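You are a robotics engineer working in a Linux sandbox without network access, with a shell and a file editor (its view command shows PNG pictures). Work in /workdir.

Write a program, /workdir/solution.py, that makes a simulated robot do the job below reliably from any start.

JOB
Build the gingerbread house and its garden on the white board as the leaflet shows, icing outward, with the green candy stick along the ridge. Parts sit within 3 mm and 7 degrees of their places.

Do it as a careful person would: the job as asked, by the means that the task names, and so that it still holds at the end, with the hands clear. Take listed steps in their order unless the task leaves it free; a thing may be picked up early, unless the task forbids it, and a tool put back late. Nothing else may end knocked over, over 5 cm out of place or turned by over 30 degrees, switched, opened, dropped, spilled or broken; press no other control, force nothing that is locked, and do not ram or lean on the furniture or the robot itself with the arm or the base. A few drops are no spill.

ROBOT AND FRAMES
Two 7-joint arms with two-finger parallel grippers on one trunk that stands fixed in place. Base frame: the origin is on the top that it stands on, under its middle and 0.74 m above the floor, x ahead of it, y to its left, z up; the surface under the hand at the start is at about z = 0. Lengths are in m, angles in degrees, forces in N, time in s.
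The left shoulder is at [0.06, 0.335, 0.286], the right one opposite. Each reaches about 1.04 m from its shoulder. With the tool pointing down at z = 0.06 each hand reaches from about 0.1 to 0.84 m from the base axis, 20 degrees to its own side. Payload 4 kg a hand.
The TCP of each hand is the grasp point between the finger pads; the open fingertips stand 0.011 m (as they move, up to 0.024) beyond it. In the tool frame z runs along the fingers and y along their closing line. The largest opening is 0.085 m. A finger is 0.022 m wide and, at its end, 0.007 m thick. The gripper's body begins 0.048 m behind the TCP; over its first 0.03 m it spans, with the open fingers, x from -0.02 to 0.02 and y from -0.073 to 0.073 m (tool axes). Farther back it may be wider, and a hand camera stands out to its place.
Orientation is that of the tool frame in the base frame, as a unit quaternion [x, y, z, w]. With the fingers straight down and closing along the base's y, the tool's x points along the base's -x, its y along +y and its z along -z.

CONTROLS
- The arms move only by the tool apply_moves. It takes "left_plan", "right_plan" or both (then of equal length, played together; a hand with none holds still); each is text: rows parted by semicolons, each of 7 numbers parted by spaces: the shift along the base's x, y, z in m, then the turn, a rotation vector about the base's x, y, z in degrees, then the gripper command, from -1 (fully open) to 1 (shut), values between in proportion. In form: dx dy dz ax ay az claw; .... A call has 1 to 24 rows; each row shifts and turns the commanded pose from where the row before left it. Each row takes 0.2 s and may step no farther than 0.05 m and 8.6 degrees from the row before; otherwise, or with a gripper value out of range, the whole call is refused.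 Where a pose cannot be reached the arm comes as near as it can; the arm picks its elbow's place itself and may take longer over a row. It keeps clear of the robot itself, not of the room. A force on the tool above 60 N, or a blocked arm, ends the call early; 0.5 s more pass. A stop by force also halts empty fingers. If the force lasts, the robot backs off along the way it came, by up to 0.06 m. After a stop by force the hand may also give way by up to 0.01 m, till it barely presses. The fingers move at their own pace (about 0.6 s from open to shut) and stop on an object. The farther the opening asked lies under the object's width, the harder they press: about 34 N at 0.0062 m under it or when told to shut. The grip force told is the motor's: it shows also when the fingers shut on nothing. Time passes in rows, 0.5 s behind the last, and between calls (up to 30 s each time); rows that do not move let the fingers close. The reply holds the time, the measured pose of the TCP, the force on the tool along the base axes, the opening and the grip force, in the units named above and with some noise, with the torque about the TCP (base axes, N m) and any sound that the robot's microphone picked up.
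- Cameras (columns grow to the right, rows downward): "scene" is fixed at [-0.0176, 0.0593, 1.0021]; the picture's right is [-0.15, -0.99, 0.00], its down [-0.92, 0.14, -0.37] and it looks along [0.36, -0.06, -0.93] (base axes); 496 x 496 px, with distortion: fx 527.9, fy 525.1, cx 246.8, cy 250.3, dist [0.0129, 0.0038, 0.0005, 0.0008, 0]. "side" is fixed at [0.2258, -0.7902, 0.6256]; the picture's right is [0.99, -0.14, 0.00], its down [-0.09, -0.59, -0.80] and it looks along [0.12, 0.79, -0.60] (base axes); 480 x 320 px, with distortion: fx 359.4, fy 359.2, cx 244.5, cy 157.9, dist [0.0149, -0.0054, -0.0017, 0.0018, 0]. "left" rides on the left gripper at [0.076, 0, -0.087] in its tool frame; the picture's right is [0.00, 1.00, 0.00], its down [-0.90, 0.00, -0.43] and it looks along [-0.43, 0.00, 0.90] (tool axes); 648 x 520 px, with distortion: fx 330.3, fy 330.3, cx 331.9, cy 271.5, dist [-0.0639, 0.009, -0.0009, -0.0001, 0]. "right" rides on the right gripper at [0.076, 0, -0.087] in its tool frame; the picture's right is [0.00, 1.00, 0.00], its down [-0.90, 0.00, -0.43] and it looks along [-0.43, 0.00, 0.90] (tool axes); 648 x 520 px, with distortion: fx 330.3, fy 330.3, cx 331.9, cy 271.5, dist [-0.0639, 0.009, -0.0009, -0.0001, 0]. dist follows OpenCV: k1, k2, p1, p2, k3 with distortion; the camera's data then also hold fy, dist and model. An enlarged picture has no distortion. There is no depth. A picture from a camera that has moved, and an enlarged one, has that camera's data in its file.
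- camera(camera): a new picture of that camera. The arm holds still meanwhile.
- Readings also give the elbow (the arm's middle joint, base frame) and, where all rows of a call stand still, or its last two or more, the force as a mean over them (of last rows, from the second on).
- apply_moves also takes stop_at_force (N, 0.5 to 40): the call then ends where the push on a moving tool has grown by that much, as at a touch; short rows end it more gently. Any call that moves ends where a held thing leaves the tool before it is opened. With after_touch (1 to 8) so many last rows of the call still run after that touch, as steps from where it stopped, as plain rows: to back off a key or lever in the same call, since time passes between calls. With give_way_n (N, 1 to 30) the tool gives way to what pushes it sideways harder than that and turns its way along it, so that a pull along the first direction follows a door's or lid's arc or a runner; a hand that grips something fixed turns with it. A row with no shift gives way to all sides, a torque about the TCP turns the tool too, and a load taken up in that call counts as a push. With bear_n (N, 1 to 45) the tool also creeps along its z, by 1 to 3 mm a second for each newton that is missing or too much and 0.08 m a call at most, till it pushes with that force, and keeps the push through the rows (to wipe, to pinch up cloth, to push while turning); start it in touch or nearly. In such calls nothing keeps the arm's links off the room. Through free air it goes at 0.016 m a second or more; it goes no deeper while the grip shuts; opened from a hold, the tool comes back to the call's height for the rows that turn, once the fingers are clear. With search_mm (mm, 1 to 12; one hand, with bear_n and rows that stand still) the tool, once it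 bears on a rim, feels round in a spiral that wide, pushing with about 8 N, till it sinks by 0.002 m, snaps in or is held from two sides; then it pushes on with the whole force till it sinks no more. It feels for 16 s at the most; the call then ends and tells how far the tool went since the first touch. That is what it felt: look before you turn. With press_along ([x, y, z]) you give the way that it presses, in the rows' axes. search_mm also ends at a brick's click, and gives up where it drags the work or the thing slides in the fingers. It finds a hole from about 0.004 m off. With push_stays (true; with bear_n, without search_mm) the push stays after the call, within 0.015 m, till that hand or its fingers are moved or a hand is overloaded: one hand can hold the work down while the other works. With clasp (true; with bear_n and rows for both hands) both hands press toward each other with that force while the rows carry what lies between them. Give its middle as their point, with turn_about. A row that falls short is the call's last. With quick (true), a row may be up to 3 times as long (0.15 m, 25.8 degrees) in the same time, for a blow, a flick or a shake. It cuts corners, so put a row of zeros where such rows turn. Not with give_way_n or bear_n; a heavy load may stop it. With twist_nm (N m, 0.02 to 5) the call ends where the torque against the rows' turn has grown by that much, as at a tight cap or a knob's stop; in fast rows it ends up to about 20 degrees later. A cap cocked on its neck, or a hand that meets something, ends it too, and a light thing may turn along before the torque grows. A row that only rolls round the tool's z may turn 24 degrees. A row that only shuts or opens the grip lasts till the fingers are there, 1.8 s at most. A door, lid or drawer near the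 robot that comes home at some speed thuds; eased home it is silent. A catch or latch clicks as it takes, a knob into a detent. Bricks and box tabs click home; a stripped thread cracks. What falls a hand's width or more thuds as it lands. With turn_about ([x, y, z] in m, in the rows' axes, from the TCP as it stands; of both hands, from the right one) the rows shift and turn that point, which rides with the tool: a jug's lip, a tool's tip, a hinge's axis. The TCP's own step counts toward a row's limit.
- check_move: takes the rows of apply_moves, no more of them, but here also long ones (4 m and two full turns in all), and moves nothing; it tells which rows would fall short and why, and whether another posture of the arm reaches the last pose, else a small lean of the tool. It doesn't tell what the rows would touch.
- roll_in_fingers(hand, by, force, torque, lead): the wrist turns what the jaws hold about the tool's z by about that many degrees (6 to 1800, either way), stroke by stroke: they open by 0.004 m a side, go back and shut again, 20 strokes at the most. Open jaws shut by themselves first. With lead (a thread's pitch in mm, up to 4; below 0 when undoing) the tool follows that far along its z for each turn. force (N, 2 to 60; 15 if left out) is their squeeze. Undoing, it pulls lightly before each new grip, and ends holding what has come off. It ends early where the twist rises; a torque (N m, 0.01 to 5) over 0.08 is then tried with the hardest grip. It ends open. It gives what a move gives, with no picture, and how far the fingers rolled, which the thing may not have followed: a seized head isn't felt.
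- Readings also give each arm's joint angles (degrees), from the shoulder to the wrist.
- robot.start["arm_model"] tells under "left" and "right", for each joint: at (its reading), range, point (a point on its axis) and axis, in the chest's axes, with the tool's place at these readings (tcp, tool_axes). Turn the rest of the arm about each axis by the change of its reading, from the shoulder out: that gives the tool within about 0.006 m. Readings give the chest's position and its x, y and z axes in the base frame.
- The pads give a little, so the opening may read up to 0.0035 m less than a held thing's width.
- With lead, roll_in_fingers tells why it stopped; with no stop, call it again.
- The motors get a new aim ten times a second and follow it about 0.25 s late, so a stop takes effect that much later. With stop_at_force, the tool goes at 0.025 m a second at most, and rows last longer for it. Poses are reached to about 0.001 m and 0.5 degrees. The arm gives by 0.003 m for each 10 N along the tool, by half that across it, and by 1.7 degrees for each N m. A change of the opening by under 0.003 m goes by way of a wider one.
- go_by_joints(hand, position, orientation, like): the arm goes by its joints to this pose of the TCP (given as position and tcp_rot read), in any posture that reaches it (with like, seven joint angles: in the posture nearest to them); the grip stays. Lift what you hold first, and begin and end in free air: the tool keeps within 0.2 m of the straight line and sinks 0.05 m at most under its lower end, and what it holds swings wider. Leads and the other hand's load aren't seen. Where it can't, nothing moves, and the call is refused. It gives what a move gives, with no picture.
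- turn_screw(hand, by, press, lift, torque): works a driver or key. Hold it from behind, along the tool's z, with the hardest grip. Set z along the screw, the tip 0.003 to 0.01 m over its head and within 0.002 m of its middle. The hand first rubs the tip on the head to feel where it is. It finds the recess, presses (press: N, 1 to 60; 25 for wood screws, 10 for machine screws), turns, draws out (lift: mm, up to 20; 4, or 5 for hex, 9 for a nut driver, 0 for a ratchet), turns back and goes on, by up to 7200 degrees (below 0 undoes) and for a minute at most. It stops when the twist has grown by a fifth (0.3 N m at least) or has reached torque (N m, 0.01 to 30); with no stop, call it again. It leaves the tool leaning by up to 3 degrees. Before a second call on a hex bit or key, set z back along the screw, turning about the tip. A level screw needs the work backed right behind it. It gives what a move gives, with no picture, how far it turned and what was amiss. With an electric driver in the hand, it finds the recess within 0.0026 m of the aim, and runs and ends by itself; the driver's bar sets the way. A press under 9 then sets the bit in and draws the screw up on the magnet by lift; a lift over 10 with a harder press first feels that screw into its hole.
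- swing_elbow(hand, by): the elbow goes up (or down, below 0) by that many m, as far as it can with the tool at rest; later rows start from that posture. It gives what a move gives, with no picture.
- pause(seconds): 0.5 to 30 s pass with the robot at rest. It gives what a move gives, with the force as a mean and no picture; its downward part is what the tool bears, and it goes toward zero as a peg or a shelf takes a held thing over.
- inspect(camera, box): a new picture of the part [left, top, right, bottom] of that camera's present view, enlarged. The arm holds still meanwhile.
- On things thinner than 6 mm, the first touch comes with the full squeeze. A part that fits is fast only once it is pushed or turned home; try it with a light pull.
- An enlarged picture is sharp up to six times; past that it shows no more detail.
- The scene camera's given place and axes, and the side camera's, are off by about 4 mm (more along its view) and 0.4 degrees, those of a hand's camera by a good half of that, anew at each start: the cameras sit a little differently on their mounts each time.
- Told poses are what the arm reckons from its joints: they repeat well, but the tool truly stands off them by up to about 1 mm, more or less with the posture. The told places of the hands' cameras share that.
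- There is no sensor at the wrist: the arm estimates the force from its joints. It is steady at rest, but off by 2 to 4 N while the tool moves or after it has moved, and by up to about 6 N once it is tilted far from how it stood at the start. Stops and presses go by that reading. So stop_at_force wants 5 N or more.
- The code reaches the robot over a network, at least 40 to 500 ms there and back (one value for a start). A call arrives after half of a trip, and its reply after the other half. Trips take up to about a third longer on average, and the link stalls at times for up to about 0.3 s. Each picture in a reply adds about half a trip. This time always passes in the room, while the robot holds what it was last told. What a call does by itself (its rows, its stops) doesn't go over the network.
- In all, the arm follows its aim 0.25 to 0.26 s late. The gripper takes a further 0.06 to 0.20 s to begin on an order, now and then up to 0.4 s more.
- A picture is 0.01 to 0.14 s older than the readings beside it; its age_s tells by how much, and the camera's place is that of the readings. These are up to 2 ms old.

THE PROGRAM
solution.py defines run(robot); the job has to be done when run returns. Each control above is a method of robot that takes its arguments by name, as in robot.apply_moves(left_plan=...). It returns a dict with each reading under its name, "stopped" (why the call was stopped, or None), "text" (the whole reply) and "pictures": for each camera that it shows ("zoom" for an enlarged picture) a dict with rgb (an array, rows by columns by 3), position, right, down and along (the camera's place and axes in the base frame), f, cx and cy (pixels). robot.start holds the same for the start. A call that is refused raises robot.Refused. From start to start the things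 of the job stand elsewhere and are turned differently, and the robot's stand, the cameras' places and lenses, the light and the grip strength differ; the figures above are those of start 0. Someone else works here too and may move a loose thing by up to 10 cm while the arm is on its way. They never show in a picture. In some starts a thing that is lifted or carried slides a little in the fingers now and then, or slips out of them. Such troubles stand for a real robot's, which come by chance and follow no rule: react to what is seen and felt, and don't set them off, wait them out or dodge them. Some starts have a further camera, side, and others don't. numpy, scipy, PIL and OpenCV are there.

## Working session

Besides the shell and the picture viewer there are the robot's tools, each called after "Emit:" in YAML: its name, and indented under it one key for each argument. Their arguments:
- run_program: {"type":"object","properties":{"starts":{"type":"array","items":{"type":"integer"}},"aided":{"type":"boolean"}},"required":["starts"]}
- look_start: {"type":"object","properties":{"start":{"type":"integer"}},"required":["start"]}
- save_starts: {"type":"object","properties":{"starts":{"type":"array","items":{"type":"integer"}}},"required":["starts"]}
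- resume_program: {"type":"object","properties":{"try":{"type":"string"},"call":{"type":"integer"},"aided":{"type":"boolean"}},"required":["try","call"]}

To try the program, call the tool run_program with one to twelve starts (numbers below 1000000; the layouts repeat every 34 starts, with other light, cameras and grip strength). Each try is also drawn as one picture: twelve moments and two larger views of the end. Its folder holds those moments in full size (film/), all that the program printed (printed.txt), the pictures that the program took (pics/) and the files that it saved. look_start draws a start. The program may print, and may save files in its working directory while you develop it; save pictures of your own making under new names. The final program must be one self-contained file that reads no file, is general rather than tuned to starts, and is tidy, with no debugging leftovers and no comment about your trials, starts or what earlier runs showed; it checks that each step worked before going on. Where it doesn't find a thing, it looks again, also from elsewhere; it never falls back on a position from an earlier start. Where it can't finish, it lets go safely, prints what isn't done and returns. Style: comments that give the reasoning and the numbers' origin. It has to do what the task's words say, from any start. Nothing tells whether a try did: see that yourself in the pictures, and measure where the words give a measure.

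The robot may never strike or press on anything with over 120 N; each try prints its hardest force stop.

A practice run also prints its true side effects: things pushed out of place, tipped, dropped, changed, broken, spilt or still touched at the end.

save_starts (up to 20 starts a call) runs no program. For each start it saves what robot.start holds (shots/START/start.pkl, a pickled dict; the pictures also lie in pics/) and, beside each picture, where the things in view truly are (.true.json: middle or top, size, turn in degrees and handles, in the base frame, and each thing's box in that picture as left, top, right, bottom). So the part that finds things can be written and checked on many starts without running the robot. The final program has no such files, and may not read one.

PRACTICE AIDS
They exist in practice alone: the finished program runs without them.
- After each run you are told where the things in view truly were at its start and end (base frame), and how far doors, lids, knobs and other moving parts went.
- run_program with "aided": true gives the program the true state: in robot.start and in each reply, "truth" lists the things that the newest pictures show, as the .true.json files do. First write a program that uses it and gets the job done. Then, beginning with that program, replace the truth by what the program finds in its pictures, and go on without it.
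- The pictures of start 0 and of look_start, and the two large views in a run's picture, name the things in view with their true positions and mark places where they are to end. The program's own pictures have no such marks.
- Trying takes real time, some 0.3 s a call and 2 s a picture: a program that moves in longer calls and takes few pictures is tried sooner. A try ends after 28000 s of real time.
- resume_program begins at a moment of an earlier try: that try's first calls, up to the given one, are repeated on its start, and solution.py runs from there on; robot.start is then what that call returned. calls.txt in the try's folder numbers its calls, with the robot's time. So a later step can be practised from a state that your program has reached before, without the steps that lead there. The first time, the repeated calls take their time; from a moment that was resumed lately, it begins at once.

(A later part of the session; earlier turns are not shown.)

```bash
cd /workdir && cat src/h_plan.py
```

```text
# ---------------------------------------------------------------- planning

HAND_CAMERA = shift(75.7, 0, -86.7) @ turn(z=90) @ turn(x=-25.5)  # its told place in the tool frame
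HANDS_APART = 12
BACK = 60  # the fingers come in, and leave, straight along their own axis over this distance


class Arm:
    """What is known of one arm: its model, its last readings and what it holds."""

    def __init__(self, name, start):
        chest = pose(np.array(start["chest axes"]).T, 1000 * np.array(start["chest position"]))
        self.name, self.chain, self.load = name, Chain(start["arm_model"][name], chest), None
        self.mount_error, self.bias, self.pictures = np.eye(4), np.zeros(3), 0
        self.claw, self.held_width, self.held_grip = -1.0, 0.0, 0.0
        self.read(start)
        x, y, z = self.chain.shoulder
        self.column = [span((x, y, 0), (x, y, z), 50), span((x, y, z), (x, y, z), 68)]
        # Parked, the hand hangs on the far side of its shoulder, above everything on the table.
        out = flat(x, y, 100 * np.sign(y)) @ shift(280, 0, 450)
        postures, _ = self.chain.postures(np.array([out @ turn(z=a) @ DOWN for a in range(0, 360, 10)]), (0,))
        self.parked = postures[np.abs(postures[:, [0, 2, 4, 6]]).sum(1).argmin()]

    def read(self, reply):
        def value(key):
            return np.array(reply[f"{self.name}_{key}"], float)
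        self.T = pose(Rotation.from_quat(value("tcp_rot")).as_matrix(), 1000 * value("position") + self.bias)
        self.q, self.width, self.force = value("joint angles"), 1000 * float(value("gripper_width")), value("ft_force")
        self.grip = float(value("grasp_force"))

    def follow(self, camera):
        """The told TCP and the told camera can disagree by 2 mm. All is measured by the camera, so that counts."""
        tool, self.pictures = camera @ inv(HAND_CAMERA), self.pictures + 1
        self.bias += (tool - self.T)[:3, 3] / min(self.pictures, 4)
        self.T = tool

    def body(self, q, width, load=None):
        """The solids of the gripper, its load and the two long links, and their poses in each posture."""
        T, points, axes = self.chain.forward(q)
        hand = gripper_boxes(width) + (load.boxes(load.local) if load else [])
        links = [span((0, -20, -self.chain.upper + 170), (0, 20, 0), 60), span((0, -12, 0), (0, 12, self.chain.fore), 55)]
        solids = Solids(hand + links)
        elbows = np.tile(np.eye(4), (len(T), 2, 1, 1))
        along = unit(np.diff(points[:, [1, 3, 5]], axis=1))
        hinge = np.broadcast_to(axes[:, 3:4], along.shape)
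        elbows[..., :3, :] = np.stack([np.cross(hinge, along), hinge, along, np.broadcast_to(points[:, 3:4], along.shape)], 3)
        return solids, np.concatenate([T[:, None] @ solids.T[:-2], elbows @ solids.T[-2:]], 1)

    def boxes(self, q, margin=20):
        """The arm as the other one has to see it; the robot itself keeps some 20 mm between the two."""
        solids, frames = self.body(q, self.width, self.load)
        return list(zip(frames[0], solids.half, solids.radius + margin))

    def spheres(self):
        """Balls along the arm, to tell where it hides the table from a camera."""
        points = self.chain.forward(self.q)[1][0]
        joints = [points[1] * (1, 1, 0), points[1], points[3], points[5], apply(self.T, vec(0, 0, -40))]
        return [(centre, 62) for a, b in zip(joints, joints[1:]) for centre in np.linspace(a, b, 14)]

    def gaps(self, q, fixed, width, load=None):
        solids, frames = self.body(q, width, load)
        return solids.gaps(frames, fixed)

    def easiest(self, tools, count):
        """Up to count postures for each of the tool poses, with the number of the pose that each reaches."""
        q, index = self.chain.postures(tools)
        order = np.lexsort((self.strain(q), index))
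        order = order[np.arange(len(order)) - np.searchsorted(index[order], index[order]) < count]
        q, fine = self.chain.refine(q[order], tools[index[order]])
        fine &= self.chain.slack(q) > 5
        return q[fine], index[order][fine]

    def strain(self, q):
        """A cost for postures near a joint's limit, with the wrist straight or behind the post, or the elbow low."""
        _, points, _ = self.chain.forward(q)
        hinge = unit(np.cross(points[:, 3] - points[:, 1], points[:, 5] - points[:, 1]))
        twisted = (np.abs(q[:, [0, 2, 4]]).max(1) - 110).clip(0) / 30 + (60 - points[:, 5, 0]).clip(0) / 100
        return ((20 - self.chain.slack(q)).clip(0) ** 2 / 100 + (25 - np.abs(q[:, 5])).clip(0) / 12
                + hinge[:, 2] ** 2 + twisted)


def travel(a, b):
    """A cost for going from posture a to posture b."""
    return (np.abs(a - b) * (1, 1, 1, 1, 1, 1, 0.5)).max(-1) / 250


class Stop:
    """One arm at one pose T of a part, with its postures before and after. There it takes the part,
    offers it to the other arm, or leaves it at a seat: in the pose place on the seat's base, by this release."""

    def __init__(self, task, arm, grasp, T, cost, before, after, seat=None):
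        self.task, self.arm, self.grasp, self.T, self.seat = task, arm, grasp, T, seat
        self.place = self.release = None
        self.cost, self.before, self.after = cost, before, after


def joined(picks, plans):
    """Puts each pick before the best of the plans that begin with the same arm and grasp.

    A plan is a cost and a list of stops. The result is sorted, the cheapest first.
    """
    groups, found = {}, []
    for cost, stops in plans:
        groups.setdefault((stops[0].arm, stops[0].grasp), []).append((cost, stops[0].before, stops))
    groups = {key: [np.array(column) for column in list(zip(*group))[:2]] + [group] for key, group in groups.items()}
    for pick in picks:
        if (pick.arm, pick.grasp) in groups:
            costs, befores, group = groups[pick.arm, pick.grasp]
            costs = costs + travel(pick.after, befores) + pick.cost + pick.grasp.cost + travel(pick.arm.q, pick.before)
            found.append((costs.min(), [pick] + group[costs.argmin()][2]))
    return sorted(found, key=lambda plan: plan[0])


class Room:
    """The two arms, the things on the table and the parts of the kit."""

    def __init__(self, start):
        self.arms = [Arm(name, start) for name in HANDS]
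        self.things, self.parts = {}, []
        # What the hands' cameras see of the robot behind the things.
        self.backdrop = Shape().tube([(-15, 0), (-110, 680)], 25, "room")
        for arm in self.arms:
            self.backdrop.tube([(0, 0), (0, 330)], 48, "room", shift(*arm.chain.shoulder[:2]))
        self.backdrop.finish()
        # Until the things on the table are found, they could be anywhere; the leaflet is the highest.
        self.unknown = [span((-200, -900, 0), (1100, 900, 270))]
        self.setbacks = []  # tool poses at which an arm has failed; they are liked less from then on

    def other(self, arm):
        return self.arms[arm is self.arms[0]]

    def on(self, base):
        return [part for part in self.parts if part.base is base]

    def known(self):
        return list(self.things.values()) + [part for part in self.parts if not part.lost]

    def furniture(self, *without):
        things = [t for t in self.known() if t not in without and t.base not in self.arms]
        robot = POST + self.arms[0].column + self.arms[1].column
        return [TABLE] + robot + self.unknown + [box for thing in things for box in thing.boxes()]

    def frame(self, seat):
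        return self.things[seat.base].T if seat.base else np.eye(4)

    def way_out(self, seat):
        """The straight step that frees a part from this seat, or from wherever it lies."""
        return -(seat.depth + HOVER) * self.frame(seat)[:3, :3] @ seat.way if seat else vec(0, 0, HOVER + 5)

    def stops(self, task, part, poses, choices, seat):
        """All ways to take a part from these poses, or to leave it there, with one of these grasps."""
        fixed, found = Solids(self.furniture(part)), []
        outs = [shift(*d) for d in np.linspace(0, self.way_out(seat), 4)]
        backs = [shift(z=-d) for d in (0, 6, 15, 30, BACK)]
        pairs = list(itertools.product(choices, poses))
        tools = np.array([T @ grasp.T for grasp, T in pairs])
        gaps = np.empty(len(pairs))
        for width in {grasp.width for grasp in choices}:
            these = np.flatnonzero([grasp.width == width for grasp, _ in pairs])
            opening = pairs[these[0]][0].opening(task == "take")
            # The open fingers end where the shut ones will, and come back as they shut.
            sweeps = ((width, outs @ tools[these, None]), (opening, tools[these, None] @ backs))
            each = [(Solids(gripper_boxes(w)), T.reshape(-1, 1, 4, 4)) for w, T in sweeps]
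            gaps[these] = np.hstack([s.gaps(T @ s.T, fixed, 6.0).reshape(len(these), -1) for s, T in each]).min(1)
        free = np.flatnonzero(gaps > 0.5)
        for arm in self.arms if len(free) else ():
            q, index = arm.easiest(tools[free], 3)
            index = free[index]
            (out, fine_out), (back, fine_back) = (arm.chain.refine(q, T, 5) for T in
                                                  (outs[-1] @ tools[index], tools[index] @ backs[-1]))
            ends = (back, q, out)
            costs = np.max([arm.strain(e) for e in ends], 0) + (4 - gaps[index]).clip(0) ** 2 / 8
            fine = fine_out & fine_back & (np.min([arm.chain.slack(e) for e in ends], 0) > 5) & (costs < 5)
            # The gripper was tried above; here it is the links' turn, and the other arm's.
            others = Solids(self.other(arm).boxes(self.other(arm).parked))
            for e in ends:
                if fine.any():
                    solids, frames = arm.body(e[fine], 20)
                    links = Solids(list(zip(solids.T, solids.half, solids.radius))[-2:])
                    fine[fine] = np.minimum(links.gaps(frames[:, -2:], fixed), solids.gaps(frames, others)) > 0
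            for T in (T for who, T in self.setbacks if who is arm):
                costs += 2 * (np.abs((tools[index] - T)[:, :3] * (100, 100, 100, 1)).max((1, 2)) < 15)
            before, after = (back, out) if task == "take" else (out, back)
            found += [Stop(task, arm, *pairs[index[k]], costs[k], before[k], after[k], seat) for k in np.flatnonzero(fine)]
        return found

    def picks(self, part, T, choices, seat):
        poses = [T]
        if part.kind in ROUND:
            poses = spun(T, 12) if abs(T[2, 2]) > 0.7 else [level(T) @ turn(z=roll) for roll in (0, 20, -20)]
        return self.stops("take", part, poses, choices, seat)

    def placings(self, part, seat, poses, choices):
        """Plans that consist of leaving the held part at the seat."""
        found = []
        for k, release in enumerate(seat.releases):
            over = self.frame(seat) @ release
            for stop in self.stops("leave", part, [over @ T for T in poses], choices, seat):
                stop.release, stop.place = release, inv(over) @ stop.T
                found.append((stop.cost + k, [stop]))
        return found

    def free_spots(self, part):
        """A spot of the table before each arm that is well clear of everything."""
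        spots = np.array([shift(x, y, 0) for x, y, _ in grid(range(150, 520, 40), range(-520, 521, 40), [0])])
        room = Solids([span((0, 0, 0), (0, 0, 100))]).gaps(spots @ shift(z=50), Solids(self.furniture(part)[1:]), 150.0)
        return [spots[np.argmax(room - np.linalg.norm(spots[:, :2, 3] - (300, y), axis=1) / 4)] for y in (200, -200)]

    def spare_seats(self, part):
        """Where a part can wait to be taken anew: in a free opening or, if it is candy, on the table."""
        seats = openings_for(part.kind)
        for spot in self.free_spots(part) if part.kind in LYING else ():
            poses = [T @ lying for T in spun(spot, 8) for lying in LYING[part.kind]]
            seats.append(Seat("the table", part.kind, poses, 0, releases=[shift(z=2)], base=None))
        own = Solids(part.boxes(np.eye(4)))
        for seat in seats:
            others = Solids(self.furniture(part, self.things.get(seat.base))[1:])
            seat.poses = [T for T in seat.poses if own.gaps(self.frame(seat) @ T @ own.T, others)[0] > 8]
        return [seat for seat in seats if seat.poses]

    def regrasps(self, part, plans, choices):
        """Plans that leave the held part at a spare seat, from where one of the given plans takes it on."""
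        found, needed = [], list({stops[0].grasp: None for _, stops in plans})
        for seat in self.spare_seats(part) if plans else ():
            for T in seat.poses[:1] if part.kind in ROUND and seat.base else seat.poses:
                for rest, stops in joined(self.picks(part, self.frame(seat) @ T, needed, seat), plans)[:1]:
                    poses = seat.poses if part.kind in ROUND and seat.base else [T]
                    rest += 3 if seat.base == "board" else 1
                    found += [(cost + rest, first + stops) for cost, first in self.placings(part, seat, poses, choices)]
        return found

    def handovers(self, part, giver, grasp, plans):
        """Plans in which the other hand takes the part out of this one, in free air before the robot."""
        taker, found = self.other(giver), []
        plans = [plan for plan in plans if plan[1][0].arm is taker]
        best = {}
        for cost, stops in plans:
            best[stops[0].grasp] = min(best.get(stops[0].grasp, np.inf), cost + stops[0].grasp.cost)
        giving = Solids([(grasp.T @ T, half, radius) for T, half, radius in gripper_boxes(grasp.opening(False))])
        fixed = Solids(self.furniture(part))
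        for second in sorted(best, key=best.get):
            taking = Solids(gripper_boxes(second.opening(True)))
            ways = np.array([second.T @ shift(z=-d) for d in (0, 20, BACK)])
            if taking.gaps(ways[:, None] @ taking.T, giving).min() < HANDS_APART:
                continue
            # Each wrist is on its own arm's side; the pair can still turn about the line between the two.
            across = unit(second.T[:3, 2] - grasp.T[:3, 2]) * np.sign(giver.chain.shoulder[1])
            ahead = unit(np.cross(across, vec(0.3, 0.5, 0.8)))
            pair = inv(pose(np.c_[ahead, across, np.cross(ahead, across)], part.shape.middle))
            poses = np.array([flat(x, 0, yaw, 320) @ turn(y=pitch) @ pair
                              for x, yaw, pitch in grid((300, 400), (0, 30, -30), range(0, 360, 30))])
            (gives, i), (takes, j) = giver.easiest(poses @ grasp.T, 1), taker.easiest(poses @ second.T, 1)
            both, i, j = np.intersect1d(i, j, return_indices=True)
            gives, takes, poses = gives[i], takes[j], poses[both]
            backs, fine = taker.chain.refine(takes, poses @ ways[-1], 5)
            costs = giver.strain(gives) + np.maximum(taker.strain(takes), taker.strain(backs)) + 1
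            for k in np.argsort(costs)[:6]:
                solids, frames = giver.body(gives[k], grasp.width)
                obstacles = Solids(self.furniture(part) + list(zip(frames[0], solids.half, solids.radius)))
                if (fine[k] and solids.gaps(frames, fixed)[0] > 25
                        and taker.gaps(np.array([takes[k], backs[k]]), obstacles, second.width).min() > HANDS_APART):
                    offer = Stop("offer", giver, grasp, poses[k], 0, gives[k], gives[k])
                    take = Stop("take", taker, second, poses[k], costs[k], backs[k], takes[k])
                    found += [(cost, [offer] + stops) for cost, stops in joined([take], plans)]
                    break
            if len(found) == 3:
                break
        return found

    def plans(self, part, seat):
        """Ever longer plans that bring the part to the seat, as lists with the cheapest first."""
        choices = GRASPS[part.kind]
        if part.base in self.arms:
            arm, held = part.base, Grasp(inv(part.local), part.base.held_width, 0)
            starts, first = [Stop("hold", arm, held, part.T, 0, arm.q, arm.q)], [held]
        else:
            starts = self.picks(part, part.T, choices, part.seat)
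            first = list({stop.grasp: None for stop in starts})
        if not starts:
            return
        yield joined(starts, self.placings(part, seat, seat.poses, first))
        ends = self.placings(part, seat, seat.poses, choices)
        yield joined(starts, self.regrasps(part, ends, first))
        ends += self.regrasps(part, ends, choices)
        best = {(s.arm, s.grasp): None for s in sorted(starts, key=lambda s: s.cost + s.grasp.cost)}
        yield joined(starts, [plan for arm, grasp in list(best)[:6] for plan in self.handovers(part, arm, grasp, ends)])
        yield joined(starts, self.regrasps(part, ends, first))

    def passable(self, part, stops):
        """Whether there are free ways from each stop to the next."""
        postures, offer = {arm: arm.q for arm in self.arms}, None
        for stop in stops:
            arm, other = stop.arm, self.other(stop.arm)
            boxes = self.furniture(part) + other.boxes(offer.after if offer else other.parked)
            try:
                if stop.task == "take":
                    self.route(arm, postures[arm], stop.before, stop.grasp.opening(True), None, boxes + part.boxes(stop.T))
                elif stop.task != "hold":
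                    self.route(arm, postures[arm], stop.before, stop.grasp.width, Thing(part.kind, inv(stop.grasp.T)), boxes)
            except Failed:
                return False
            postures, offer = {arm: stop.after, other: other.parked}, stop if stop.task == "offer" else None
        return True

    def choose(self, parts, seat):
        """The best plan for filling the seat with one of these parts: its cost, the part and the stops.

        A longer plan is only looked for while the shorter ones are awkward.
        """
        options, searches = [], [(part, self.plans(part, seat)) for part in parts]
        for limit in (4, 7, 10, np.inf):
            options += [(cost, part, stops) for part, search in searches for cost, stops in next(search, [])[:5]]
            options.sort(key=lambda option: option[0])
            while options and options[0][0] < limit:
                if self.passable(*options[0][1:]):
                    return options[0]
                options.pop(0)
        raise NoWay("no arm can take it to its place")

    def order(self, seats):
        """The seats of one step, each with the parts to choose from.

        Of two like parts, the first one can be in the way of the second, so all four ways are tried.
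        """
        pairs = [(seat, [part for part in self.parts if part.kind == seat.kind]) for seat in seats]
        if len(pairs[0][1]) != 2 or any(part.done or part.lost for part in pairs[0][1]) or len(seats) < 2:
            return pairs
        options = []
        for two_seats, parts in itertools.product(*(itertools.permutations(two) for two in (seats[:2], pairs[0][1]))):
            before = parts[0].local, parts[0].base
            try:
                cost = self.choose(parts[:1], two_seats[0])[0]
                parts[0].local, parts[0].base = two_seats[0].poses[0], self.things["board"]
                options.append((cost + self.choose(parts[1:], two_seats[1])[0], two_seats, parts))
            except Failed:
                pass
            parts[0].local, parts[0].base = before
        if options:
            _, two_seats, parts = min(options, key=lambda option: option[0])
            pairs[:2] = (two_seats[0], parts[:1]), (two_seats[1], parts)
        return pairs

    def route(self, arm, start, goal, width, load, boxes):
        """Postures to pass, in straight lines of the joints, on a way from start to goal between the boxes."""
        fixed, ends = Solids(boxes), np.array([start, goal])
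        tools = arm.chain.forward(ends)[0]
        end_gaps = arm.gaps(ends, fixed, width, load)

        def free(a, b):
            q = np.linspace(a, b, int(np.abs(a - b).max() / 1.5) + 3)
            # 20 mm of room on the way; less close to an end that has less itself.
            distances = np.linalg.norm(arm.chain.forward(q)[0][:, None, :3, 3] - tools[:, :3, 3], axis=2)
            needed = np.minimum((end_gaps - 1 + 0.1 * distances).min(1), 20)
            return (arm.gaps(q, fixed, width, load) >= needed).all()

        lifts = [shift(z=z) @ shift(*(-back * T[:3, 2])) @ T for T in tools
                 for z, back in ((50, 0), (110, 0), (180, 0), (0, 60), (80, 60))]
        q, good = arm.chain.refine(np.repeat(ends, 5, 0), np.array(lifts), 8)
        nodes, random = np.vstack([ends, q[good & (arm.chain.slack(q) > 3)]]), np.random.default_rng(0)
        blocked, passed = set(), set()
        for spread in (0, 20, 40, 60, 90):
            if spread:
                more = ends[0] + random.random((60, 1)) * (ends[1] - ends[0]) + random.normal(0, spread, (60, 7)) * 0.6
                more = more[(arm.chain.slack(more) > 5) & (arm.chain.forward(more)[0][:, 2, 3] < 550)]
                nodes = np.vstack([nodes, more[arm.gaps(more, fixed, width, load) > 20]]) if len(more) else nodes
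            lengths = np.abs(nodes[:, None] - nodes).max(2) + np.linalg.norm(nodes[:, None] - nodes, axis=2) + 10
            for edge in blocked:
                lengths[edge] = lengths[edge[::-1]] = 0
            for _ in range(150):
                before = dijkstra(lengths, indices=1, return_predecessors=True)[1]
                if before[0] < 0:
                    break
                path = [0]
                while path[-1] != 1:
                    path.append(before[path[-1]])
                for edge in zip(path, path[1:]):
                    if edge not in passed and not free(*nodes[list(edge)]):
                        blocked.add(edge)
                        lengths[edge] = lengths[edge[::-1]] = 0
                        break
                    passed.add(edge)
                else:
                    return nodes[path]
        raise NoWay(f"no free way for the {arm.name} arm")

    def viewpoints(self, arm, points, distance, tilts, liking=None, without=()):
        """Postures from which the hand's camera sees the points past its fingers, with their costs, the best first.

        liking rates the directions of sight from 0 to 1.
        """
        target, other = points.mean(0), self.other(arm)
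        back = shift(*-(HAND_CAMERA[:3, 3] + distance * unit(vec(-0.25, 0, 1))))
        tools = np.array([flat(*target[:2], yaw, target[2]) @ turn(y=tilt) @ DOWN @ back
                          for yaw in range(0, 360, 20) for tilt in tilts])
        eyes, posture = (tools @ HAND_CAMERA)[:, :3, 3], other.q if other.load else other.parked
        # The lines of sight end a little short, so that a thing doesn't hide its own points.
        starts, ends = np.repeat(eyes, len(points), 0), np.tile(points, (len(eyes), 1))
        solids = Solids(self.furniture(*without) + other.boxes(posture, 0))
        hidden = solids.crossed(starts, ends + (300 if self.unknown else 12) * unit(starts - ends))
        merits = (1 - hidden.reshape(len(eyes), -1).mean(1)) * (liking(unit(target - eyes)) if liking else 1)
        q, index = arm.easiest(tools, 2)
        if not len(q):
            return []
        fine = arm.gaps(q, Solids(self.furniture() + other.boxes(posture)), 60, arm.load) > 25
        costs = arm.strain(q) + travel(arm.q, q) + 6 * (1 - merits[index])
        return [(costs[k], q[k]) for k in np.argsort(costs) if fine[k]]

    def showings(self, arm, camera):
        """Postures in which a fixed camera sees the arm's load and the back of one finger, the best first."""
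        eye, tools, other = camera.T[:3, 3], [], self.other(arm)
        for point in grid((250, 350, 450), range(-200, 301, 100), (330, 420)):
            x, y, z = unit(eye - point)
            yaw, rise = np.degrees((np.arctan2(y, x), np.arcsin(z)))
            tools += [flat(*point[:2], yaw + swing - 90, point[2]) @ turn(x=rise - 28) @ turn(y=lean) @ DOWN @ turn(z=flip)
                      for swing, lean, flip in grid((0, 25, -25), (0, 25, -25), (0, 180))]
        points = np.vstack([apply(arm.load.local, arm.load.shape.corners[::9]), (0, 0, finger_tip(arm.width))])
        tools = np.array([T for T in tools if camera.inside(camera.project(apply(T, points)), 20).all()])
        q, index = arm.easiest(tools, 1)
        fine = arm.gaps(q, Solids(self.furniture() + other.boxes(other.parked)), arm.width, arm.load) > 25
        q, index = q[fine], index[fine]
        solids, frames = arm.body(q, arm.width)
        costs, things = arm.strain(q) + travel(arm.q, q), Solids(self.furniture()[1:])
        for k, T in enumerate(tools[index]):
            # Nothing should hide the load, and the plain table should be behind it.
            body, shown = Solids([box for box in zip(frames[k], solids.half, solids.radius) if box[2] > 1]), apply(T, points)
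            costs[k] += 8 * body.crossed(np.tile(eye, (len(points), 1)), shown).mean()
            costs[k] += 3 * things.crossed(shown, camera.on_level(camera.project(shown), 0)).mean()
        return q[np.argsort(costs)]


def level(T):
    """The same lying round part, rolled about its axis so that its x points upward."""
    y = unit(np.cross(T[:3, 2], (0, 0, 1)))
    return pose(np.c_[np.cross(y, T[:3, 2]), y, T[:3, 2]], T[:3, 3])
```

```bash
cd /workdir && cat src/d_vision.py src/e_room.py src/f_search.py
```

```text
# ---------------------------------------------------------------- pictures, and fitting shapes to them

class View:
    """A picture without distortion, and the pose of the camera that took it."""

    def __init__(self, picture, source):
        """source is a fixed camera's name, or an arm; then tool and width tell how its gripper stood."""
        self.source, self.arm = source, None if isinstance(source, str) else source
        self.tool = self.width = None
        self.f, self.centre = picture["f"], vec(picture["cx"], picture["cy"])
        rgb = np.ascontiguousarray(picture["rgb"])
        if picture.get("dist") is not None:
            ideal = np.array([(self.f, 0, picture["cx"]), (0, self.f, picture["cy"]), (0, 0, 1)])
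            real = ideal.copy()
            real[1, 1] = picture.get("fy", self.f)
            rgb = cv2.undistort(rgb, real, np.array(picture["dist"], float), None, ideal)
        self.rgb = rgb.astype(np.float32)
        self.size = vec(*rgb.shape[1::-1])
        axes = np.array([picture["right"], picture["down"], picture["along"]]).T
        self.T = pose(Rotation.from_matrix(axes).as_matrix(), 1000 * np.array(picture["position"]))

    def pixels(self, seen):
        """Pixels of points that are given in the camera's frame."""
        return self.centre + self.f * seen[..., :2] / np.maximum(seen[..., 2:], 1e-3)

    def project(self, points):
        return self.pixels(apply(inv(self.T), points))

    def inside(self, pixels, margin=0):
        return ((pixels >= margin) & (pixels <= self.size - 1 - margin)).all(-1)

    def rays(self, pixels):
        pixels = np.asarray(pixels, float)
        return np.concatenate([(pixels - self.centre) / self.f, np.ones_like(pixels[..., :1])], -1) @ self.T[:3, :3].T

    def on_level(self, pixels, z):
        rays = self.rays(pixels)
        return self.T[:3, 3] + rays * (z - self.T[2, 3]) / np.minimum(rays[..., 2:], -1e-3)

    def colours(self, pixels):
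        maps = np.asarray(pixels, np.float32)
        return cv2.remap(self.rgb, maps[..., 0], maps[..., 1], cv2.INTER_LINEAR, borderMode=cv2.BORDER_REPLICATE)


def clipped(loop, near=15.0):
    """The part of a loop that lies before the camera."""
    if loop[:, 2].min() >= near:
        return loop
    kept = []
    for a, b in zip(loop, np.roll(loop, -1, 0)):
        if a[2] >= near:
            kept.append(a)
        if (a[2] >= near) != (b[2] >= near):
            kept.append(a + (b - a) * (near - a[2]) / (b[2] - a[2]))
    return np.array(kept).reshape(-1, 3)


def render(view, bodies):
    """For each pixel: one over the depth, the number of the body (-1: the table) and its material.

    bodies are pairs of a shape and its pose in the camera's frame.
    """
    width, height = view.size.astype(int)
    nearness = np.zeros((height, width), np.float32)
    which, material = np.full((height, width), -1, np.int16), np.zeros((height, width), np.int8)
    us = ((np.arange(width) - view.centre[0]) / view.f).astype(np.float32)
    vs = ((np.arange(height) - view.centre[1]) / view.f).astype(np.float32)
    for number, (shape, T) in enumerate(bodies):
        normals = shape.normals @ T[:3, :3].T
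        offsets = shape.offsets + normals @ T[:3, 3]
        for i in np.flatnonzero(offsets < -1e-3):
            loops = [np.clip(view.pixels(c), -2e4, 2e4) for c in (clipped(apply(T, p)) for p in shape.faces[i][0])
                     if len(c)]
            if not loops:
                continue
            x0, y0 = np.maximum(np.floor(loops[0].min(0)), 0).astype(int)
            x1, y1 = np.minimum(np.ceil(loops[0].max(0)) + 1, view.size).astype(int)
            if x1 <= x0 or y1 <= y0:
                continue
            mask = np.zeros((y1 - y0, x1 - x0), np.uint8)
            cv2.fillPoly(mask, [np.round((p - (x0, y0)) * 16).astype(np.int32) for p in loops], 1, shift=4)
            a, b, c = normals[i] / offsets[i]
            depths = np.maximum(apply(T, shape.faces[i][0][0])[:, 2], 15)
            near = np.clip(a * us[x0:x1] + b * vs[y0:y1, None] + c, 1 / depths.max(), 1 / depths.min())
            area = np.s_[y0:y1, x0:x1]
            front = (mask > 0) & (near > nearness[area])
            nearness[area][front], which[area][front], material[area][front] = near[front], number, shape.materials[i]
    return nearness, which, material


# Differences of log colour don't depend on exposure or colour cast. Brightness counts least, since
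# shadows change it as much as materials do.
FEATURES = vec((1, -1, 0), (0, 0.6, -0.6), (0.12, 0.17, 0.06))
SIGNATURES = np.log(np.array([(3 * colours)[:3] for colours in COLOURS.values()]) + 8.0) @ FEATURES.T


class Edges:
    """Points on the visible edges of some bodies, and the colour steps found near each in a picture."""

    def __init__(self, view, bodies, tracked, reach):
        self.view = view
        nearness, which, material = render(view, bodies)
        parts = [(np.full(len(p[0]), k), *p) for k in tracked for p in [self.outline(view, *bodies[k])]]
        body, points, ways, marks = (np.concatenate(column) for column in zip(*parts))
        poses = np.array([T for _, T in bodies])[body]
        seen = np.einsum("nij,nj->ni", poses[:, :3, :3], points) + poses[:, :3, 3]
        pixels = view.pixels(seen)
        along = unit(view.pixels(seen + 0.1 * np.einsum("nij,nj->ni", poses[:, :3, :3], ways)) - pixels)
        normals = np.c_[-along[:, 1], along[:, 0]]
        keep = view.inside(pixels, 5) & (seen[:, 2] > 20)
        body, points, marks, seen, pixels, normals = (a[keep] for a in (body, points, marks, seen, pixels, normals))

        # What the drawing shows on the two sides tells whether an edge is visible, and how it should look.
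        sides = [tuple(np.round(pixels + s * normals).astype(int).T[::-1]) for s in (-2.5, 2.5)]
        slack = 3 + 8 * seen[:, 2] / view.f
        hidden = [(nearness[s] > 1 / np.maximum(seen[:, 2] - np.where(which[s] == body, 3 * slack, slack), 1))
                  for s in sides]
        own = [which[s] == body for s in sides]
        ground = view.on_level(pixels, 0)
        beyond = (np.abs(ground - (300, 0, 0)) > (430, 700, 1)).any(1)  # past the table's edges, any colour may show
        before, after = (np.where(beyond & (which[s] < 0), MATERIALS.index("room"), material[s]) for s in sides)
        keep = ~hidden[0] & ~hidden[1] & np.where(marks, own[0] & own[1], own[0] | own[1])
        self.body, self.points, self.normals = body[keep], points[keep], normals[keep]
        self.pixels, self.scale = pixels[keep], seen[keep, 2] / view.f
        # An opening is darker than what surrounds it, in the same hue.
        contrast = (SIGNATURES[after][:, None] - SIGNATURES[before][:, :, None]).reshape(-1, 9, 3)
        self.contrast = np.where(marks[:, None, None], (0, 0, 0.25), contrast)[keep]
        self.distinct = (np.linalg.norm(self.contrast, axis=2).max(1) > 0.05) & (marks | (before != after))[keep]
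        self.search(reach)

    @staticmethod
    def outline(view, shape, T):
        """Points every 5 pixels on creases, silhouettes and marks, with the edges' directions."""
        eye = inv(T)[:3, 3]
        facing = (shape.normals @ eye > shape.offsets)[shape.edge_faces]
        edges = shape.edges[(facing[:, 0] != facing[:, 1]) | (facing[:, 0] & shape.sharp)]
        count = len(edges)
        edges = np.concatenate([edges] + [np.stack([m, np.roll(m, -1, 0)], 1) for m in shape.marks])
        ends = np.clip(view.pixels(apply(T, edges)), -2000, 2600)
        lengths = np.linalg.norm(ends[:, 1] - ends[:, 0], axis=1)
        counts = np.where(lengths > 1.5, np.ceil(lengths / 5), 0).astype(int)
        edge = np.repeat(np.arange(len(edges)), counts)
        part = (np.arange(len(edge)) - np.repeat(np.cumsum(counts) - counts, counts) + 0.5) / counts[edge]
        ways = edges[edge, 1] - edges[edge, 0]
        return edges[edge, 0] + part[:, None] * ways, unit(ways), edge >= count

    def search(self, reach):
        """The peaks of the expected colour step along each normal: their offsets (pixels) and merits."""
        self.offsets = self.merits = np.zeros((len(self.pixels), 1))
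        if not len(self.pixels):
            return
        span = int(np.clip(reach / np.median(self.scale), 3, 70)) + 4
        steps = np.arange(-span, span + 1.0)
        line = self.pixels[:, None] + steps[:, None] * self.normals[:, None]
        along = np.c_[self.normals[:, 1], -self.normals[:, 0]][:, None]
        profile = sum(self.view.colours(line + s * along) for s in (-1.2, 0, 1.2)) / 3
        slope = gaussian_filter1d(profile, 1.0, 1, order=1) / (gaussian_filter1d(profile, 3.0, 1) + 8) @ FEATURES.T
        answer = np.where(self.distinct[:, None], (slope @ unit(self.contrast).transpose(0, 2, 1)).max(2),
                          np.abs(slope[..., 2]))
        a, b, c = answer[:, :-2], answer[:, 1:-1], answer[:, 2:]
        peak = (b > a) & (b >= c) & (b > 0.006)
        self.offsets = steps[1:-1] + np.where(peak, 0.5 * (c - a) / np.maximum(2 * b - a - c, 1e-9), 0)
        self.merits = np.where(peak, b ** 2 / (b ** 2 + 0.02 ** 2) * np.sqrt(np.abs(b) / b.max(1, keepdims=True)
                                                                             .clip(1e-6)), 0)

    def shifts(self, bodies):
        """How far (pixels) each point lies along its normal when the bodies have these poses."""
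        poses = np.array([T for _, T in bodies])[self.body]
        seen = np.einsum("nij,nj->ni", poses[:, :3, :3], self.points) + poses[:, :3, 3]
        return ((self.view.pixels(seen) - self.pixels) * self.normals).sum(1)

    def match(self, shifts, width):
        """The likeliest peak for each point: its distance (mm) and its weight (0 to 1)."""
        misses = (self.offsets - shifts[:, None]) * self.scale[:, None]
        weights = self.merits * np.exp(-0.5 * (misses / np.hypot(width, 0.8 * self.scale)[:, None]) ** 2)
        best = np.arange(len(shifts)), weights.argmax(1)
        return misses[best], weights[best]

    def votes(self, shifts, width):
        """Much the same weights, summed up for many sets of shifts (mm) at once."""
        places = np.arange(-60, 61) * width / 2
        misses = self.offsets * self.scale[:, None]
        table = np.zeros((len(misses), len(places)))
        point, peak = np.nonzero(self.merits)
        np.maximum.at(table, point, self.merits[point, peak, None]
                      * np.exp(-0.5 * ((misses[point, peak, None] - places) / width) ** 2))
        table *= (self.scale * np.where(self.distinct, 1, 0.3))[:, None]
        return table[np.arange(len(table)), np.clip(np.round(2 * shifts / width).astype(int) + 60, 0, 120)].sum(1)


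class Fit:
    """Finds the numbers x for which drawn edges lie on the edges in the pictures.

    scene(x, k) gives the bodies in the frame of view k's camera; the first `tracked` of them are fitted,
    the others only hide things or lie behind them. sigma is how far each number is expected to be from 0.
    Each of the widths (mm) is one round, from coarse to fine. A round wider than 5 mm begins with a random
    search, so that it isn't caught by a wrong edge on the way.
    """

    def __init__(self, views, scene, tracked, sigma, widths):
        sigma = np.array(sigma, float)
        self.x = np.zeros(len(sigma))
        for width in widths:
            self.edges = [Edges(v, scene(self.x, k), range(tracked), 2.5 * width) for k, v in enumerate(views)]

            def shifts(x):
                return [e.shifts(scene(x, k)) for k, e in enumerate(self.edges)]

            def in_mm(values):
                return np.concatenate([v * e.scale for v, e in zip(values, self.edges)])

            here = in_mm(shifts(self.x))
            J = np.array([(in_mm(shifts(self.x + 0.05 * d)) - here) / 0.05 for d in np.eye(len(sigma))]).T
            if width > 5:
                self.x, width = self.x + self.scatter(J, sigma), 2
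            # Neighbouring points err together: 10 mm of edge count as one measurement of 0.25 mm.
            trust = np.concatenate([np.where(e.distinct, 1, 0.5) * 5 * e.scale / 10 / (0.25 ** 2 + (0.3 * e.scale) ** 2)
                                    for e in self.edges])
            for narrow in np.linspace(1, 0.5, 6):
                matches = [e.match(s, width * narrow) for e, s in zip(self.edges, shifts(self.x))]
                misses, weights = (np.concatenate(column) for column in zip(*matches))
                W = J.T * (weights * trust)
                self.information = W @ J + np.diag(sigma ** -2.0)
                self.x = self.x + np.linalg.solve(self.information, W @ misses - self.x / sigma ** 2)
        self.matches = [e.match(s, 0.5) for e, s in zip(self.edges, shifts(self.x))]

    def scatter(self, J, sigma):
        """The step with the most votes; each round of tries is drawn round the best ones of the round before."""
        random, best = np.random.default_rng(0), np.zeros((1, len(sigma)))
        ends = np.cumsum([len(e.scale) for e in self.edges])[:-1]
        for spread, width in ((1.2, 2.0), (0.4, 1.5), (0.15, 1.0), (0.07, 1.0)):
            noise = random.normal(size=(1500, len(sigma))) * random.random((1500, 1)) ** 0.3
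            tries = np.vstack([best, best[random.integers(len(best), size=1500)] + spread * sigma * noise])
            votes = sum(e.votes(s, width) for e, s in zip(self.edges, np.split(tries @ J.T, ends, 1)))
            best = tries[np.argsort(-votes * np.exp(-0.01 * ((tries / sigma) ** 2).sum(1)))[:25]]
        return best[0]

    def support(self, body=None):
        """The share of a body's distinct edges that the pictures confirm, and their length (mm)."""
        found = length = 0.0
        for edges, (_, weights) in zip(self.edges, self.matches):
            lengths = 5 * edges.scale * edges.distinct * (body is None or edges.body == body)
            found, length = found + lengths @ (weights > 0.12), length + lengths.sum()
        return found / max(length, 1e-6), length
# ---------------------------------------------------------------- the room, and keeping clear of it

class Solids:
    """Boxes, each given as pose, half sizes and a radius by which it is grown on all sides."""

    def __init__(self, boxes):
        self.T, self.half, self.radius = (np.array(column, float) for column in zip(*boxes))

    def gaps(self, frames, fixed, cap=30.0):
        """The least distance to the fixed solids, for each set of poses that these solids may take."""
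        frames = frames.reshape(-1, 4, 4)
        own = np.arange(len(frames)) % len(self.T)
        bounds = (np.linalg.norm(self.half, axis=1) + self.radius)[own] + cap
        # Only pairs count in which the ball around one box comes near the other box.
        centres = np.linalg.inv(fixed.T)[:, :3].astype(np.float32) @ frames[:, :, 3].T.astype(np.float32)
        outside = np.maximum(np.abs(centres) - fixed.half[..., None].astype(np.float32), 0)
        j, i = np.nonzero(np.sqrt((outside * outside).sum(1)) < fixed.radius[:, None] + bounds)
        R, t = fixed.T[j, :3, :3].transpose(0, 2, 1) @ frames[i, :3, :3], centres[j, :, i]
        a, b = fixed.half[j], self.half[own[i]]

        # Two boxes are at least as far apart as their shadows on any axis. The best axis is a face's
        # normal, the cross of two edges, or the line between the nearest corners.
        near = t
        for _ in range(3):
            inner = np.clip(((np.clip(near, -a, a) - t)[:, None] @ R)[:, 0], -b, b)
            near = t + (R @ inner[..., None])[..., 0]
        mine, theirs = R.transpose(0, 2, 1), np.broadcast_to(np.eye(3), R.shape)
        crosses = np.cross(theirs[:, :, None], mine[:, None]).reshape(-1, 9, 3)
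        axes = unit(np.concatenate([theirs, mine, crosses, (near - np.clip(near, -a, a))[:, None]], 1) + 1e-9)
        between = np.abs(axes @ t[..., None]) - np.abs(axes) @ a[..., None] - np.abs(axes @ R) @ b[..., None]
        least = np.full(len(frames) // len(self.T), cap)
        np.minimum.at(least, i // len(self.T), between.max((1, 2)) - fixed.radius[j] - self.radius[own[i]])
        return least

    def crossed(self, starts, ends):
        """Whether each of these straight lines passes through one of the solids."""
        a, b = (np.einsum("nji,nmj->nmi", self.T[:, :3, :3], p - self.T[:, None, :3, 3]) for p in (starts, ends))
        half = (self.half + self.radius[:, None])[:, None]
        parts = (np.stack([-half, half]) - a) / (b - a + 1e-9)
        return (parts.min(0).max(2).clip(0) < parts.max(0).min(2).clip(None, 1)).any(0)


def span(low, high, radius=0.0, T=np.eye(4)):
    return T @ shift(*np.add(low, high) / 2), np.subtract(high, low) / 2, radius


def gripper_boxes(width):
    """The gripper in its tool frame, as measured in pictures; the margins grow towards the wrist."""
    inner, tip = width / 2, finger_tip(width)
    boxes = [span((-20, -38, -80), (20, 38, -47), 2),        # palm
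             span((-20, -25, -125), (20, 25, -100), 22),     # body
             span((-60, -20, -122), (-30, 20, -78), 4),      # plug
             span((57, -22, -120), (99, 22, -75), 5),        # camera
             span((-20, -25, -165), (60, 25, -140), 25),     # wrist flange
             span((0, 0, -310), (0, 0, -170), 56)]           # wrist
    for side in (np.eye(4), turn(z=180)):
        boxes += [span((-11, inner, tip - 37.5), (11, inner + 7, tip - 3), 0, side),
                  span((-8.5, inner, tip - 3), (8.5, inner + 7, tip), 0, side),
                  span((-7.5, inner + 6.5, tip - 45), (7.5, inner + 13, tip - 6.5), 0.3, side),
                  span((-7.5, inner + 6.5, tip - 56), (7.5, inner + 31, tip - 39), 1, side),
                  span((-7.5, 30, -90), (7.5, 66, np.interp(width, (0, 85), (-55, -78))), 2, side)]
        for frame, length, half in finger_links(width):
            boxes.append(span((-half, -6, -6), (half, 6, length + 6), 1, side @ frame))
    return boxes


def gripper_shape(width):
    """A gripper as the other hand's camera sees it; it only hides things."""
    shape = Shape()
    for T, half, radius in gripper_boxes(width):
        shape.block(-half - radius, half + radius, "dark", T)
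    return shape.finish()


class Thing:
    """A shape whose pose is given on its base: a rack, the board, a hand, or none for the table."""

    def __init__(self, kind, local, base=None, seat=None):
        self.kind, self.shape, self.local, self.base = kind, SHAPES[kind], local, base
        self.seat, self.done, self.lost = seat, False, False
        self.slid = False  # it has moved in the fingers, and has to be measured anew
        self.false_alarms = 0  # how often in a row that measurement found it unmoved
        self.thickness = 2 * PLATE

    @property
    def T(self):
        return self.local if self.base is None else self.base.T @ self.local

    def put(self, T, base=None):
        self.local, self.base = T if base is None else inv(base.T) @ T, base

    def flatten(self, thickness):
        """A plate that got the full squeeze stays thinner."""
        if thickness < self.thickness - 0.2:
            self.thickness, self.shape = thickness, SHAPES[self.kind].thinned(thickness / (2 * PLATE))

    def lose(self):
        """Its pose now only tells where it was last."""
        self.put(self.T)
        self.seat, self.done, self.lost, self.slid = None, False, True, False

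    def boxes(self, T=None):
        # Only the scene camera measures the leaflet, so it gets a wide margin.
        T = self.T if T is None else T
        return [(T @ frame, half, 12 * (self.kind == "leaflet")) for frame, half in self.shape.boxes]


TABLE = span((-2000, -2000, -100), (2000, 2000, 0))
# The camera post between the arms: its foot, its bracket, and its pole that leans back by 8 degrees.
POST = [span((-20, -20, 0), (20, 20, 15), 40), span((-70, -27, 0), (73, 27, 105), 3),
        span((0, 0, 110), (0, 0, 750), 28, shift(-15) @ turn(y=-8))]
# ---------------------------------------------------------------- finding things without knowing where they are

class Search:
    """Sorts a picture's pixels by colour, and tries poses of a thing against that."""

    def __init__(self, view, hiding):
        """hiding: spheres (centre, radius) that stand for the robot; nothing is known of what they cover."""
        self.view = view
        logs = np.log(cv2.GaussianBlur(view.rgb, (0, 0), 0.7) + 8)
        # Warm or cool light shifts red against blue, but leaves the table greener than their mean.
        cloth = (logs @ (-0.5, 1, -0.5) > 0.08) & (logs[..., 0] - logs[..., 1] < 0.1)
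        # Colours count relative to the table, which takes exposure and colour cast out.
        logs -= np.median(logs[cloth], 0) if cloth.sum() > 500 else np.log(vec(*COLOURS["table"][0]) + 8)
        red, yellow, light = logs[..., 0] - logs[..., 1], logs[..., 1] - logs[..., 2], logs.mean(2)
        classes = {"table": (red < 0.08) & (np.abs(yellow) < 0.12) & (view.rgb.max(2) <= 250),
                   "white": ((red > 0.07) | (view.rgb.max(2) > 250)) & (red < 0.3) & (yellow < 0.03) & (light > 0.2),
                   "brown": (red > 0.27) & (yellow > 0.06) & (yellow < 0.6),
                   "ginger": (red > 0.46) & (yellow > 0.06) & (yellow < 0.6),
                   "yellow": (red < 0.5) & (red > 0.12) & (yellow > 0.6)}
        # Print, icing and slots leave gaps in a thing's colour; close those of up to 20 mm.
        gap = cv2.getStructuringElement(cv2.MORPH_ELLIPSE, (int(10 * view.f / view.T[2, 3]) * 2 + 1,) * 2)
        for name in ("white", "brown", "ginger"):
            closed = cv2.morphologyEx(classes[name].astype(np.uint8), cv2.MORPH_CLOSE, gap) > 0
            classes[name] = closed & ~classes["table"]
        classes["white or brown"] = classes["white"] | classes["brown"]
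        known = np.ones(light.shape, np.uint8)
        known[[0, -1]] = known[:, [0, -1]] = 0
        for centre, radius in hiding:
            seen = apply(inv(view.T), centre)
            if seen[2] > radius:
                cv2.circle(known, view.pixels(seen).astype(int), int(view.f * radius / seen[2]), 0, -1)
        self.maps = {name: (2 * mask.astype(np.float32) - 1) * known for name, mask in classes.items()}

    def cover(self, things):
        """These things are found, so no other can be where they show."""
        shown = render(self.view, [(t.shape, inv(self.view.T) @ t.T) for t in things])[1] >= 0
        for values in self.maps.values():
            values[shown] = -1

    def at(self, name, points):
        """1 where the points have this colour, -1 where they have another, 0 where they aren't seen."""
        pixels = np.clip(np.round(self.view.project(points)), 0, self.view.size - 1).astype(int)
        return self.maps[name][pixels[..., 1], pixels[..., 0]]

    def scores(self, probes, places):
        """How well each place (x, y, yaw) fits the probes: sets of points with a colour and a weight."""
        c, s = np.cos(np.radians(places[:, 2:])), np.sin(np.radians(places[:, 2:]))
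        total = 0
        for (x, y, z), name, weight in ((points.T, name, weight) for points, name, weight in probes):
            points = np.stack([places[:, :1] + c * x - s * y, places[:, 1:2] + s * x + c * y, z + 0 * c], -1)
            # Points outside the thing can only count against it; else a half hidden thing slides into view.
            total = total + weight * self.at(name, points).clip(-(weight > 0), 1).mean(1)
        return total

    def best(self, probes, pitch, count, allowed=None):
        """The best few places on the table, each well apart from the better ones or turned from them."""
        points, name, _ = probes[0]
        spots = grid(np.arange(-200, 1100, pitch), np.arange(-900, 900, pitch), [0])
        spots = spots[self.at(name, spots + (0, 0, points[:, 2].mean())) >= 0]
        places = (spots[:, None] + grid([0], [0], np.arange(0, 360, 10))).reshape(-1, 3)
        places = places if allowed is None else places[allowed(places)]
        if not len(places):
            return []
        scores = np.concatenate([self.scores(probes, p) for p in np.array_split(places, len(places) // 3000 + 1)])
        found = []
        while len(found) < count and len(places):
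            place = places[scores.argmax()]
            far = ((np.linalg.norm(places[:, :2] - place[:2], axis=1) > 3 * pitch)
                   | (np.cos(np.radians(places[:, 2] - place[2])) < 0.7))
            places, scores = places[far], scores[far]
            for size in (0.4, 0.15):
                tries = place + size * grid(*[range(-2, 3)] * 3) * (pitch, pitch, 10)
                values = self.scores(probes, tries)
                place = tries[values >= values.max() - 0.01].mean(0)
            found.append((values.max(), place))
        return found

    def blobs(self, name):
        """Middles and areas (pixels) of the patches of a colour, the largest first."""
        _, _, stats, middles = cv2.connectedComponentsWithStats((self.maps[name] > 0).astype(np.uint8))
        return sorted(zip(middles[1:], stats[1:, cv2.CC_STAT_AREA]), key=lambda blob: -blob[1])


def grid(*values):
    return np.array(list(itertools.product(*values)), float)


def rectangle_probes(half_x, half_y, T, table_z):
    """Points all over a rectangle, and points just outside it at table_z."""
    inner = grid(np.linspace(5 - half_x, half_x - 5, 7), np.linspace(5 - half_y, half_y - 5, 7), [0])
    ring = grid(np.linspace(-1, 1, 9), np.linspace(-1, 1, 9), [0])
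    ring = ring[np.abs(ring).max(1) == 1] * (half_x + 12, half_y + 12, 0) + (0, 0, table_z)
    return apply(T, inner), apply(T, ring)


def probes_for(thing, parts):
    """What a thing looks like to the search, with the parts that stand on it."""
    if thing.kind == "leaflet":
        inner, ring = rectangle_probes(210, 148.5, turn(x=60) @ shift(y=148.5), 0)
        return [(inner, "white", 1.0), (ring, "white", -0.7)]
    top = shift(z=REST_HEIGHT[thing.kind])
    inner, ring = rectangle_probes(*thing.shape.corners.max(0)[:2], top, -10)
    colour = "brown" if thing.kind != "board" else "white or brown" if parts else "white"
    probes = [(inner, colour, 1.0), (ring, colour, -0.7)]
    plates = [apply(top @ p.local, p.shape.middle + 0.8 * (p.shape.corners[::7] - p.shape.middle))
              for p in parts if p.kind in ("wall", "door gable", "window gable", "roof", "door", "fence")]
    return probes + [(np.concatenate(plates), "ginger", 0.6)] if plates else probes
```

```bash
cd /workdir && cat lg.py gw.py mont.py; for s in 111 116; do echo == $s; grep -n "roof" runs/030_start$s/out.txt | tail -40; done
```

```text
import sys,re,glob
def calls(run,s):
    t=open(f'/workdir/runs/{run:03d}_start{s}/log.txt').read()
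    out={}
    for m in re.finditer(r'^(\d+) (\w+) (\{.*?)\n -> (.*?)(?=^\d+ \w+ \{|\Z)',t,re.S|re.M):
        out[int(m[1])]=(m[2],m[3],m[4])
    return out
if __name__=='__main__':
    c=calls(int(sys.argv[1]),int(sys.argv[2])); pat=sys.argv[3]
    for a in sys.argv[4:]:
        lo,_,hi=a.partition('-')
        for n in range(int(lo),int(hi or lo)+1):
            k,args,text=c[n]
            print(n,k,' | '.join(l.replace('left_','l ').replace('right_','r ') for l in text.splitlines() if re.search(pat,l) or not re.match(r'(left|right|chest|clock)',l)))
import sys,re,glob
run,s,a,b=map(int,sys.argv[1:5])
t=open(glob.glob(f'runs/{run:03d}_start{s}')[0]+'/log.txt').read()
for m in re.finditer(r'^(\d+) (\w+) (.*)\n -> ((?:.|\n)*?)(?=^\d+ \w+ \{|\Z)',t,re.M):
    n=int(m[1])
    if a<=n<=b and m[2]=='apply_moves':
        h='left' if 'left_plan' in m[3] else 'right'; c=float(re.search(r"(-?[\d.]+)(;|')",m[3].split(':',1)[1][2:])[1])
        g=lambda k:re.search(h+'_'+k+r': (.*)',m[4])[1]
        print(n,h,'asked %.1f'%(85*(1-c)/2),'w',g('gripper_width'),'F',g('grasp_force'),g('position'),g('ft_force'),*re.findall(r'stopped[^;]*|sound.*',m[4]))
import sys,cv2,numpy as np
def mont(files,cols,out,scale=1):
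    ims=[cv2.imread(f) if isinstance(f,str) else f for f in files]
    ims=[cv2.resize(i,None,fx=scale,fy=scale,interpolation=cv2.INTER_AREA if scale<1 else cv2.INTER_CUBIC) for i in ims]
    h=max(i.shape[0] for i in ims);w=max(i.shape[1] for i in ims)
    rows=(len(ims)+cols-1)//cols
    M=np.zeros((rows*h,cols*w,3),np.uint8)
    for k,i in enumerate(ims):
        M[k//cols*h:k//cols*h+i.shape[0],k%cols*w:k%cols*w+i.shape[1]]=i
    cv2.imwrite(out,M)
if __name__=='__main__':
    mont(sys.argv[4:],int(sys.argv[2]),sys.argv[1],float(sys.argv[3]))
== 111
154: 251   469 f80 plan left roof 0.6 [('leave', 'left', 'left roof')] 6.6 [ 0.  0. -1.] [ 0.  0. 67.]
156: 258   487 f82   refit roof 0.98 269 [-0.2  0.1  0.   0.  -0.  -0.2]
166: 275   511 f87   refit roof 1.0 163 [ 0.1  0.   0.2 -0.2 -0.  -0.2]
169: 275   511 f87 plan right roof 2.3 [('leave', 'left', 'right roof')] 6.6 [ 0.  0. -1.] [ 0.  0. 67.]
171: 280   520 f89   refit roof 0.95 268 [-0.1  0.1  0.  -0.1 -0.  -0.2]
181: 297   545 f94   refit roof 0.76 197 [-1.6  0.3 -0.8  0.2  0.4 -0.2]
183: 301   556 f96   refit roof 0.93 407 [-1.2  0.5 -0.9 -0.5  0.9  0.6]
279: 457   869 f147 review [('wall', (1.0), 50), ('wall', (1.0), 12), ('door g', (1.0), 9), ('window', (0.0), 0), ('roof', (0.66), 179), ('roof', (0.39), 398), ('door', (0.94), 64), ('fence', (1.0), 229), ('fence', (1.0), 190), ('tabbed', (1.0), 10), ('pointe', (0.87), 242), ('cane', (0.82), 164), ('cane', (0.74), 134), ('stick', (0.73), 287), ('lollip', (0.58), 119)]
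281: 460   874 f149 review [('wall', (1.0), 32), ('wall', (0.93), 61), ('door g', (0.86), 27), ('window', (0.5), 34), ('roof', (0.8), 401), ('roof', (0.46), 172), ('door', (1.0), 51), ('fence', (0.75), 162), ('fence', (0.81), 181), ('tabbed', (0.79), 195), ('pointe', (1.0), 142), ('cane', (0.88), 171), ('cane', (0.98), 198), ('stick', (0.82), 284), ('lollip', (1.0), 28)]
283: 460   874 f151   refit roof 0.56 239 [ 1.   0.1 -0.6  1.5 -1.5  1.5]
285: 464   883 f153   refit roof 0.84 485 [-3.  -0.1 -4.5  1.1 -4.7  5. ]
286: 464   883 f154   refit roof 0.8 610 [ 1.3 -1.2 -9.6  1.4 -2.6  6.1]
287: 464   883 f155   refit roof 0.33 707 [-0.6 -7.2  1.3 -1.   9.9  6.7]
289: 464   883 f155 !! left roof: no arm can take it to its place
294: 469   891 f155 !! left roof: no arm can take it to its place
295: 469   891 f155 not done: left roof
== 116
198: 291   492 f105 plan right roof 1.4 [('leave', 'right', 'right roof')] 6.6 [-0.26  0.   -0.97] [-2.  0. 67.]
200: 300   519 f107   refit roof 0.95 275 [ 0.2  0.4 -0.2  0.3  0.   0.2]
210: 318   548 f112   refit roof 1.0 171 [-0.1 -0.   0.3  0.1 -0.  -0.1]
213: 318   548 f112 plan left roof 2.3 [('leave', 'right', 'left roof')] 6.6 [ 0.  0. -1.] [ 0.  0. 67.]
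215: 322   553 f114   refit roof 0.98 270 [-0.   0.1  0.3 -0.2 -0.  -0.6]
224: 337   573 f119   refit roof 0.63 224 [-2.6 -0.3  1.8  1.8  2.3  1.8]
226: 341   581 f121   refit roof 0.52 455 [-2.4 -1.6  2.9  0.9  3.7  3.3]
227: 341   581 f122   refit roof 0.7 571 [ 7.5 -3.2 -1.4 -3.4 -9.8  7.5]
228: 341   581 f123   refit roof 0.97 576 [ 15.7  -4.7 -24.4  -3.6  -9.9   7.6]
230: 341   581 f123 !! left roof: no arm can take it to its place
235: 347   594 f123 !! left roof: no arm can take it to its place
236: 347   594 f123 not done: left roof, candy stick, left fence, right fence, left cane, right cane, lollipop
```

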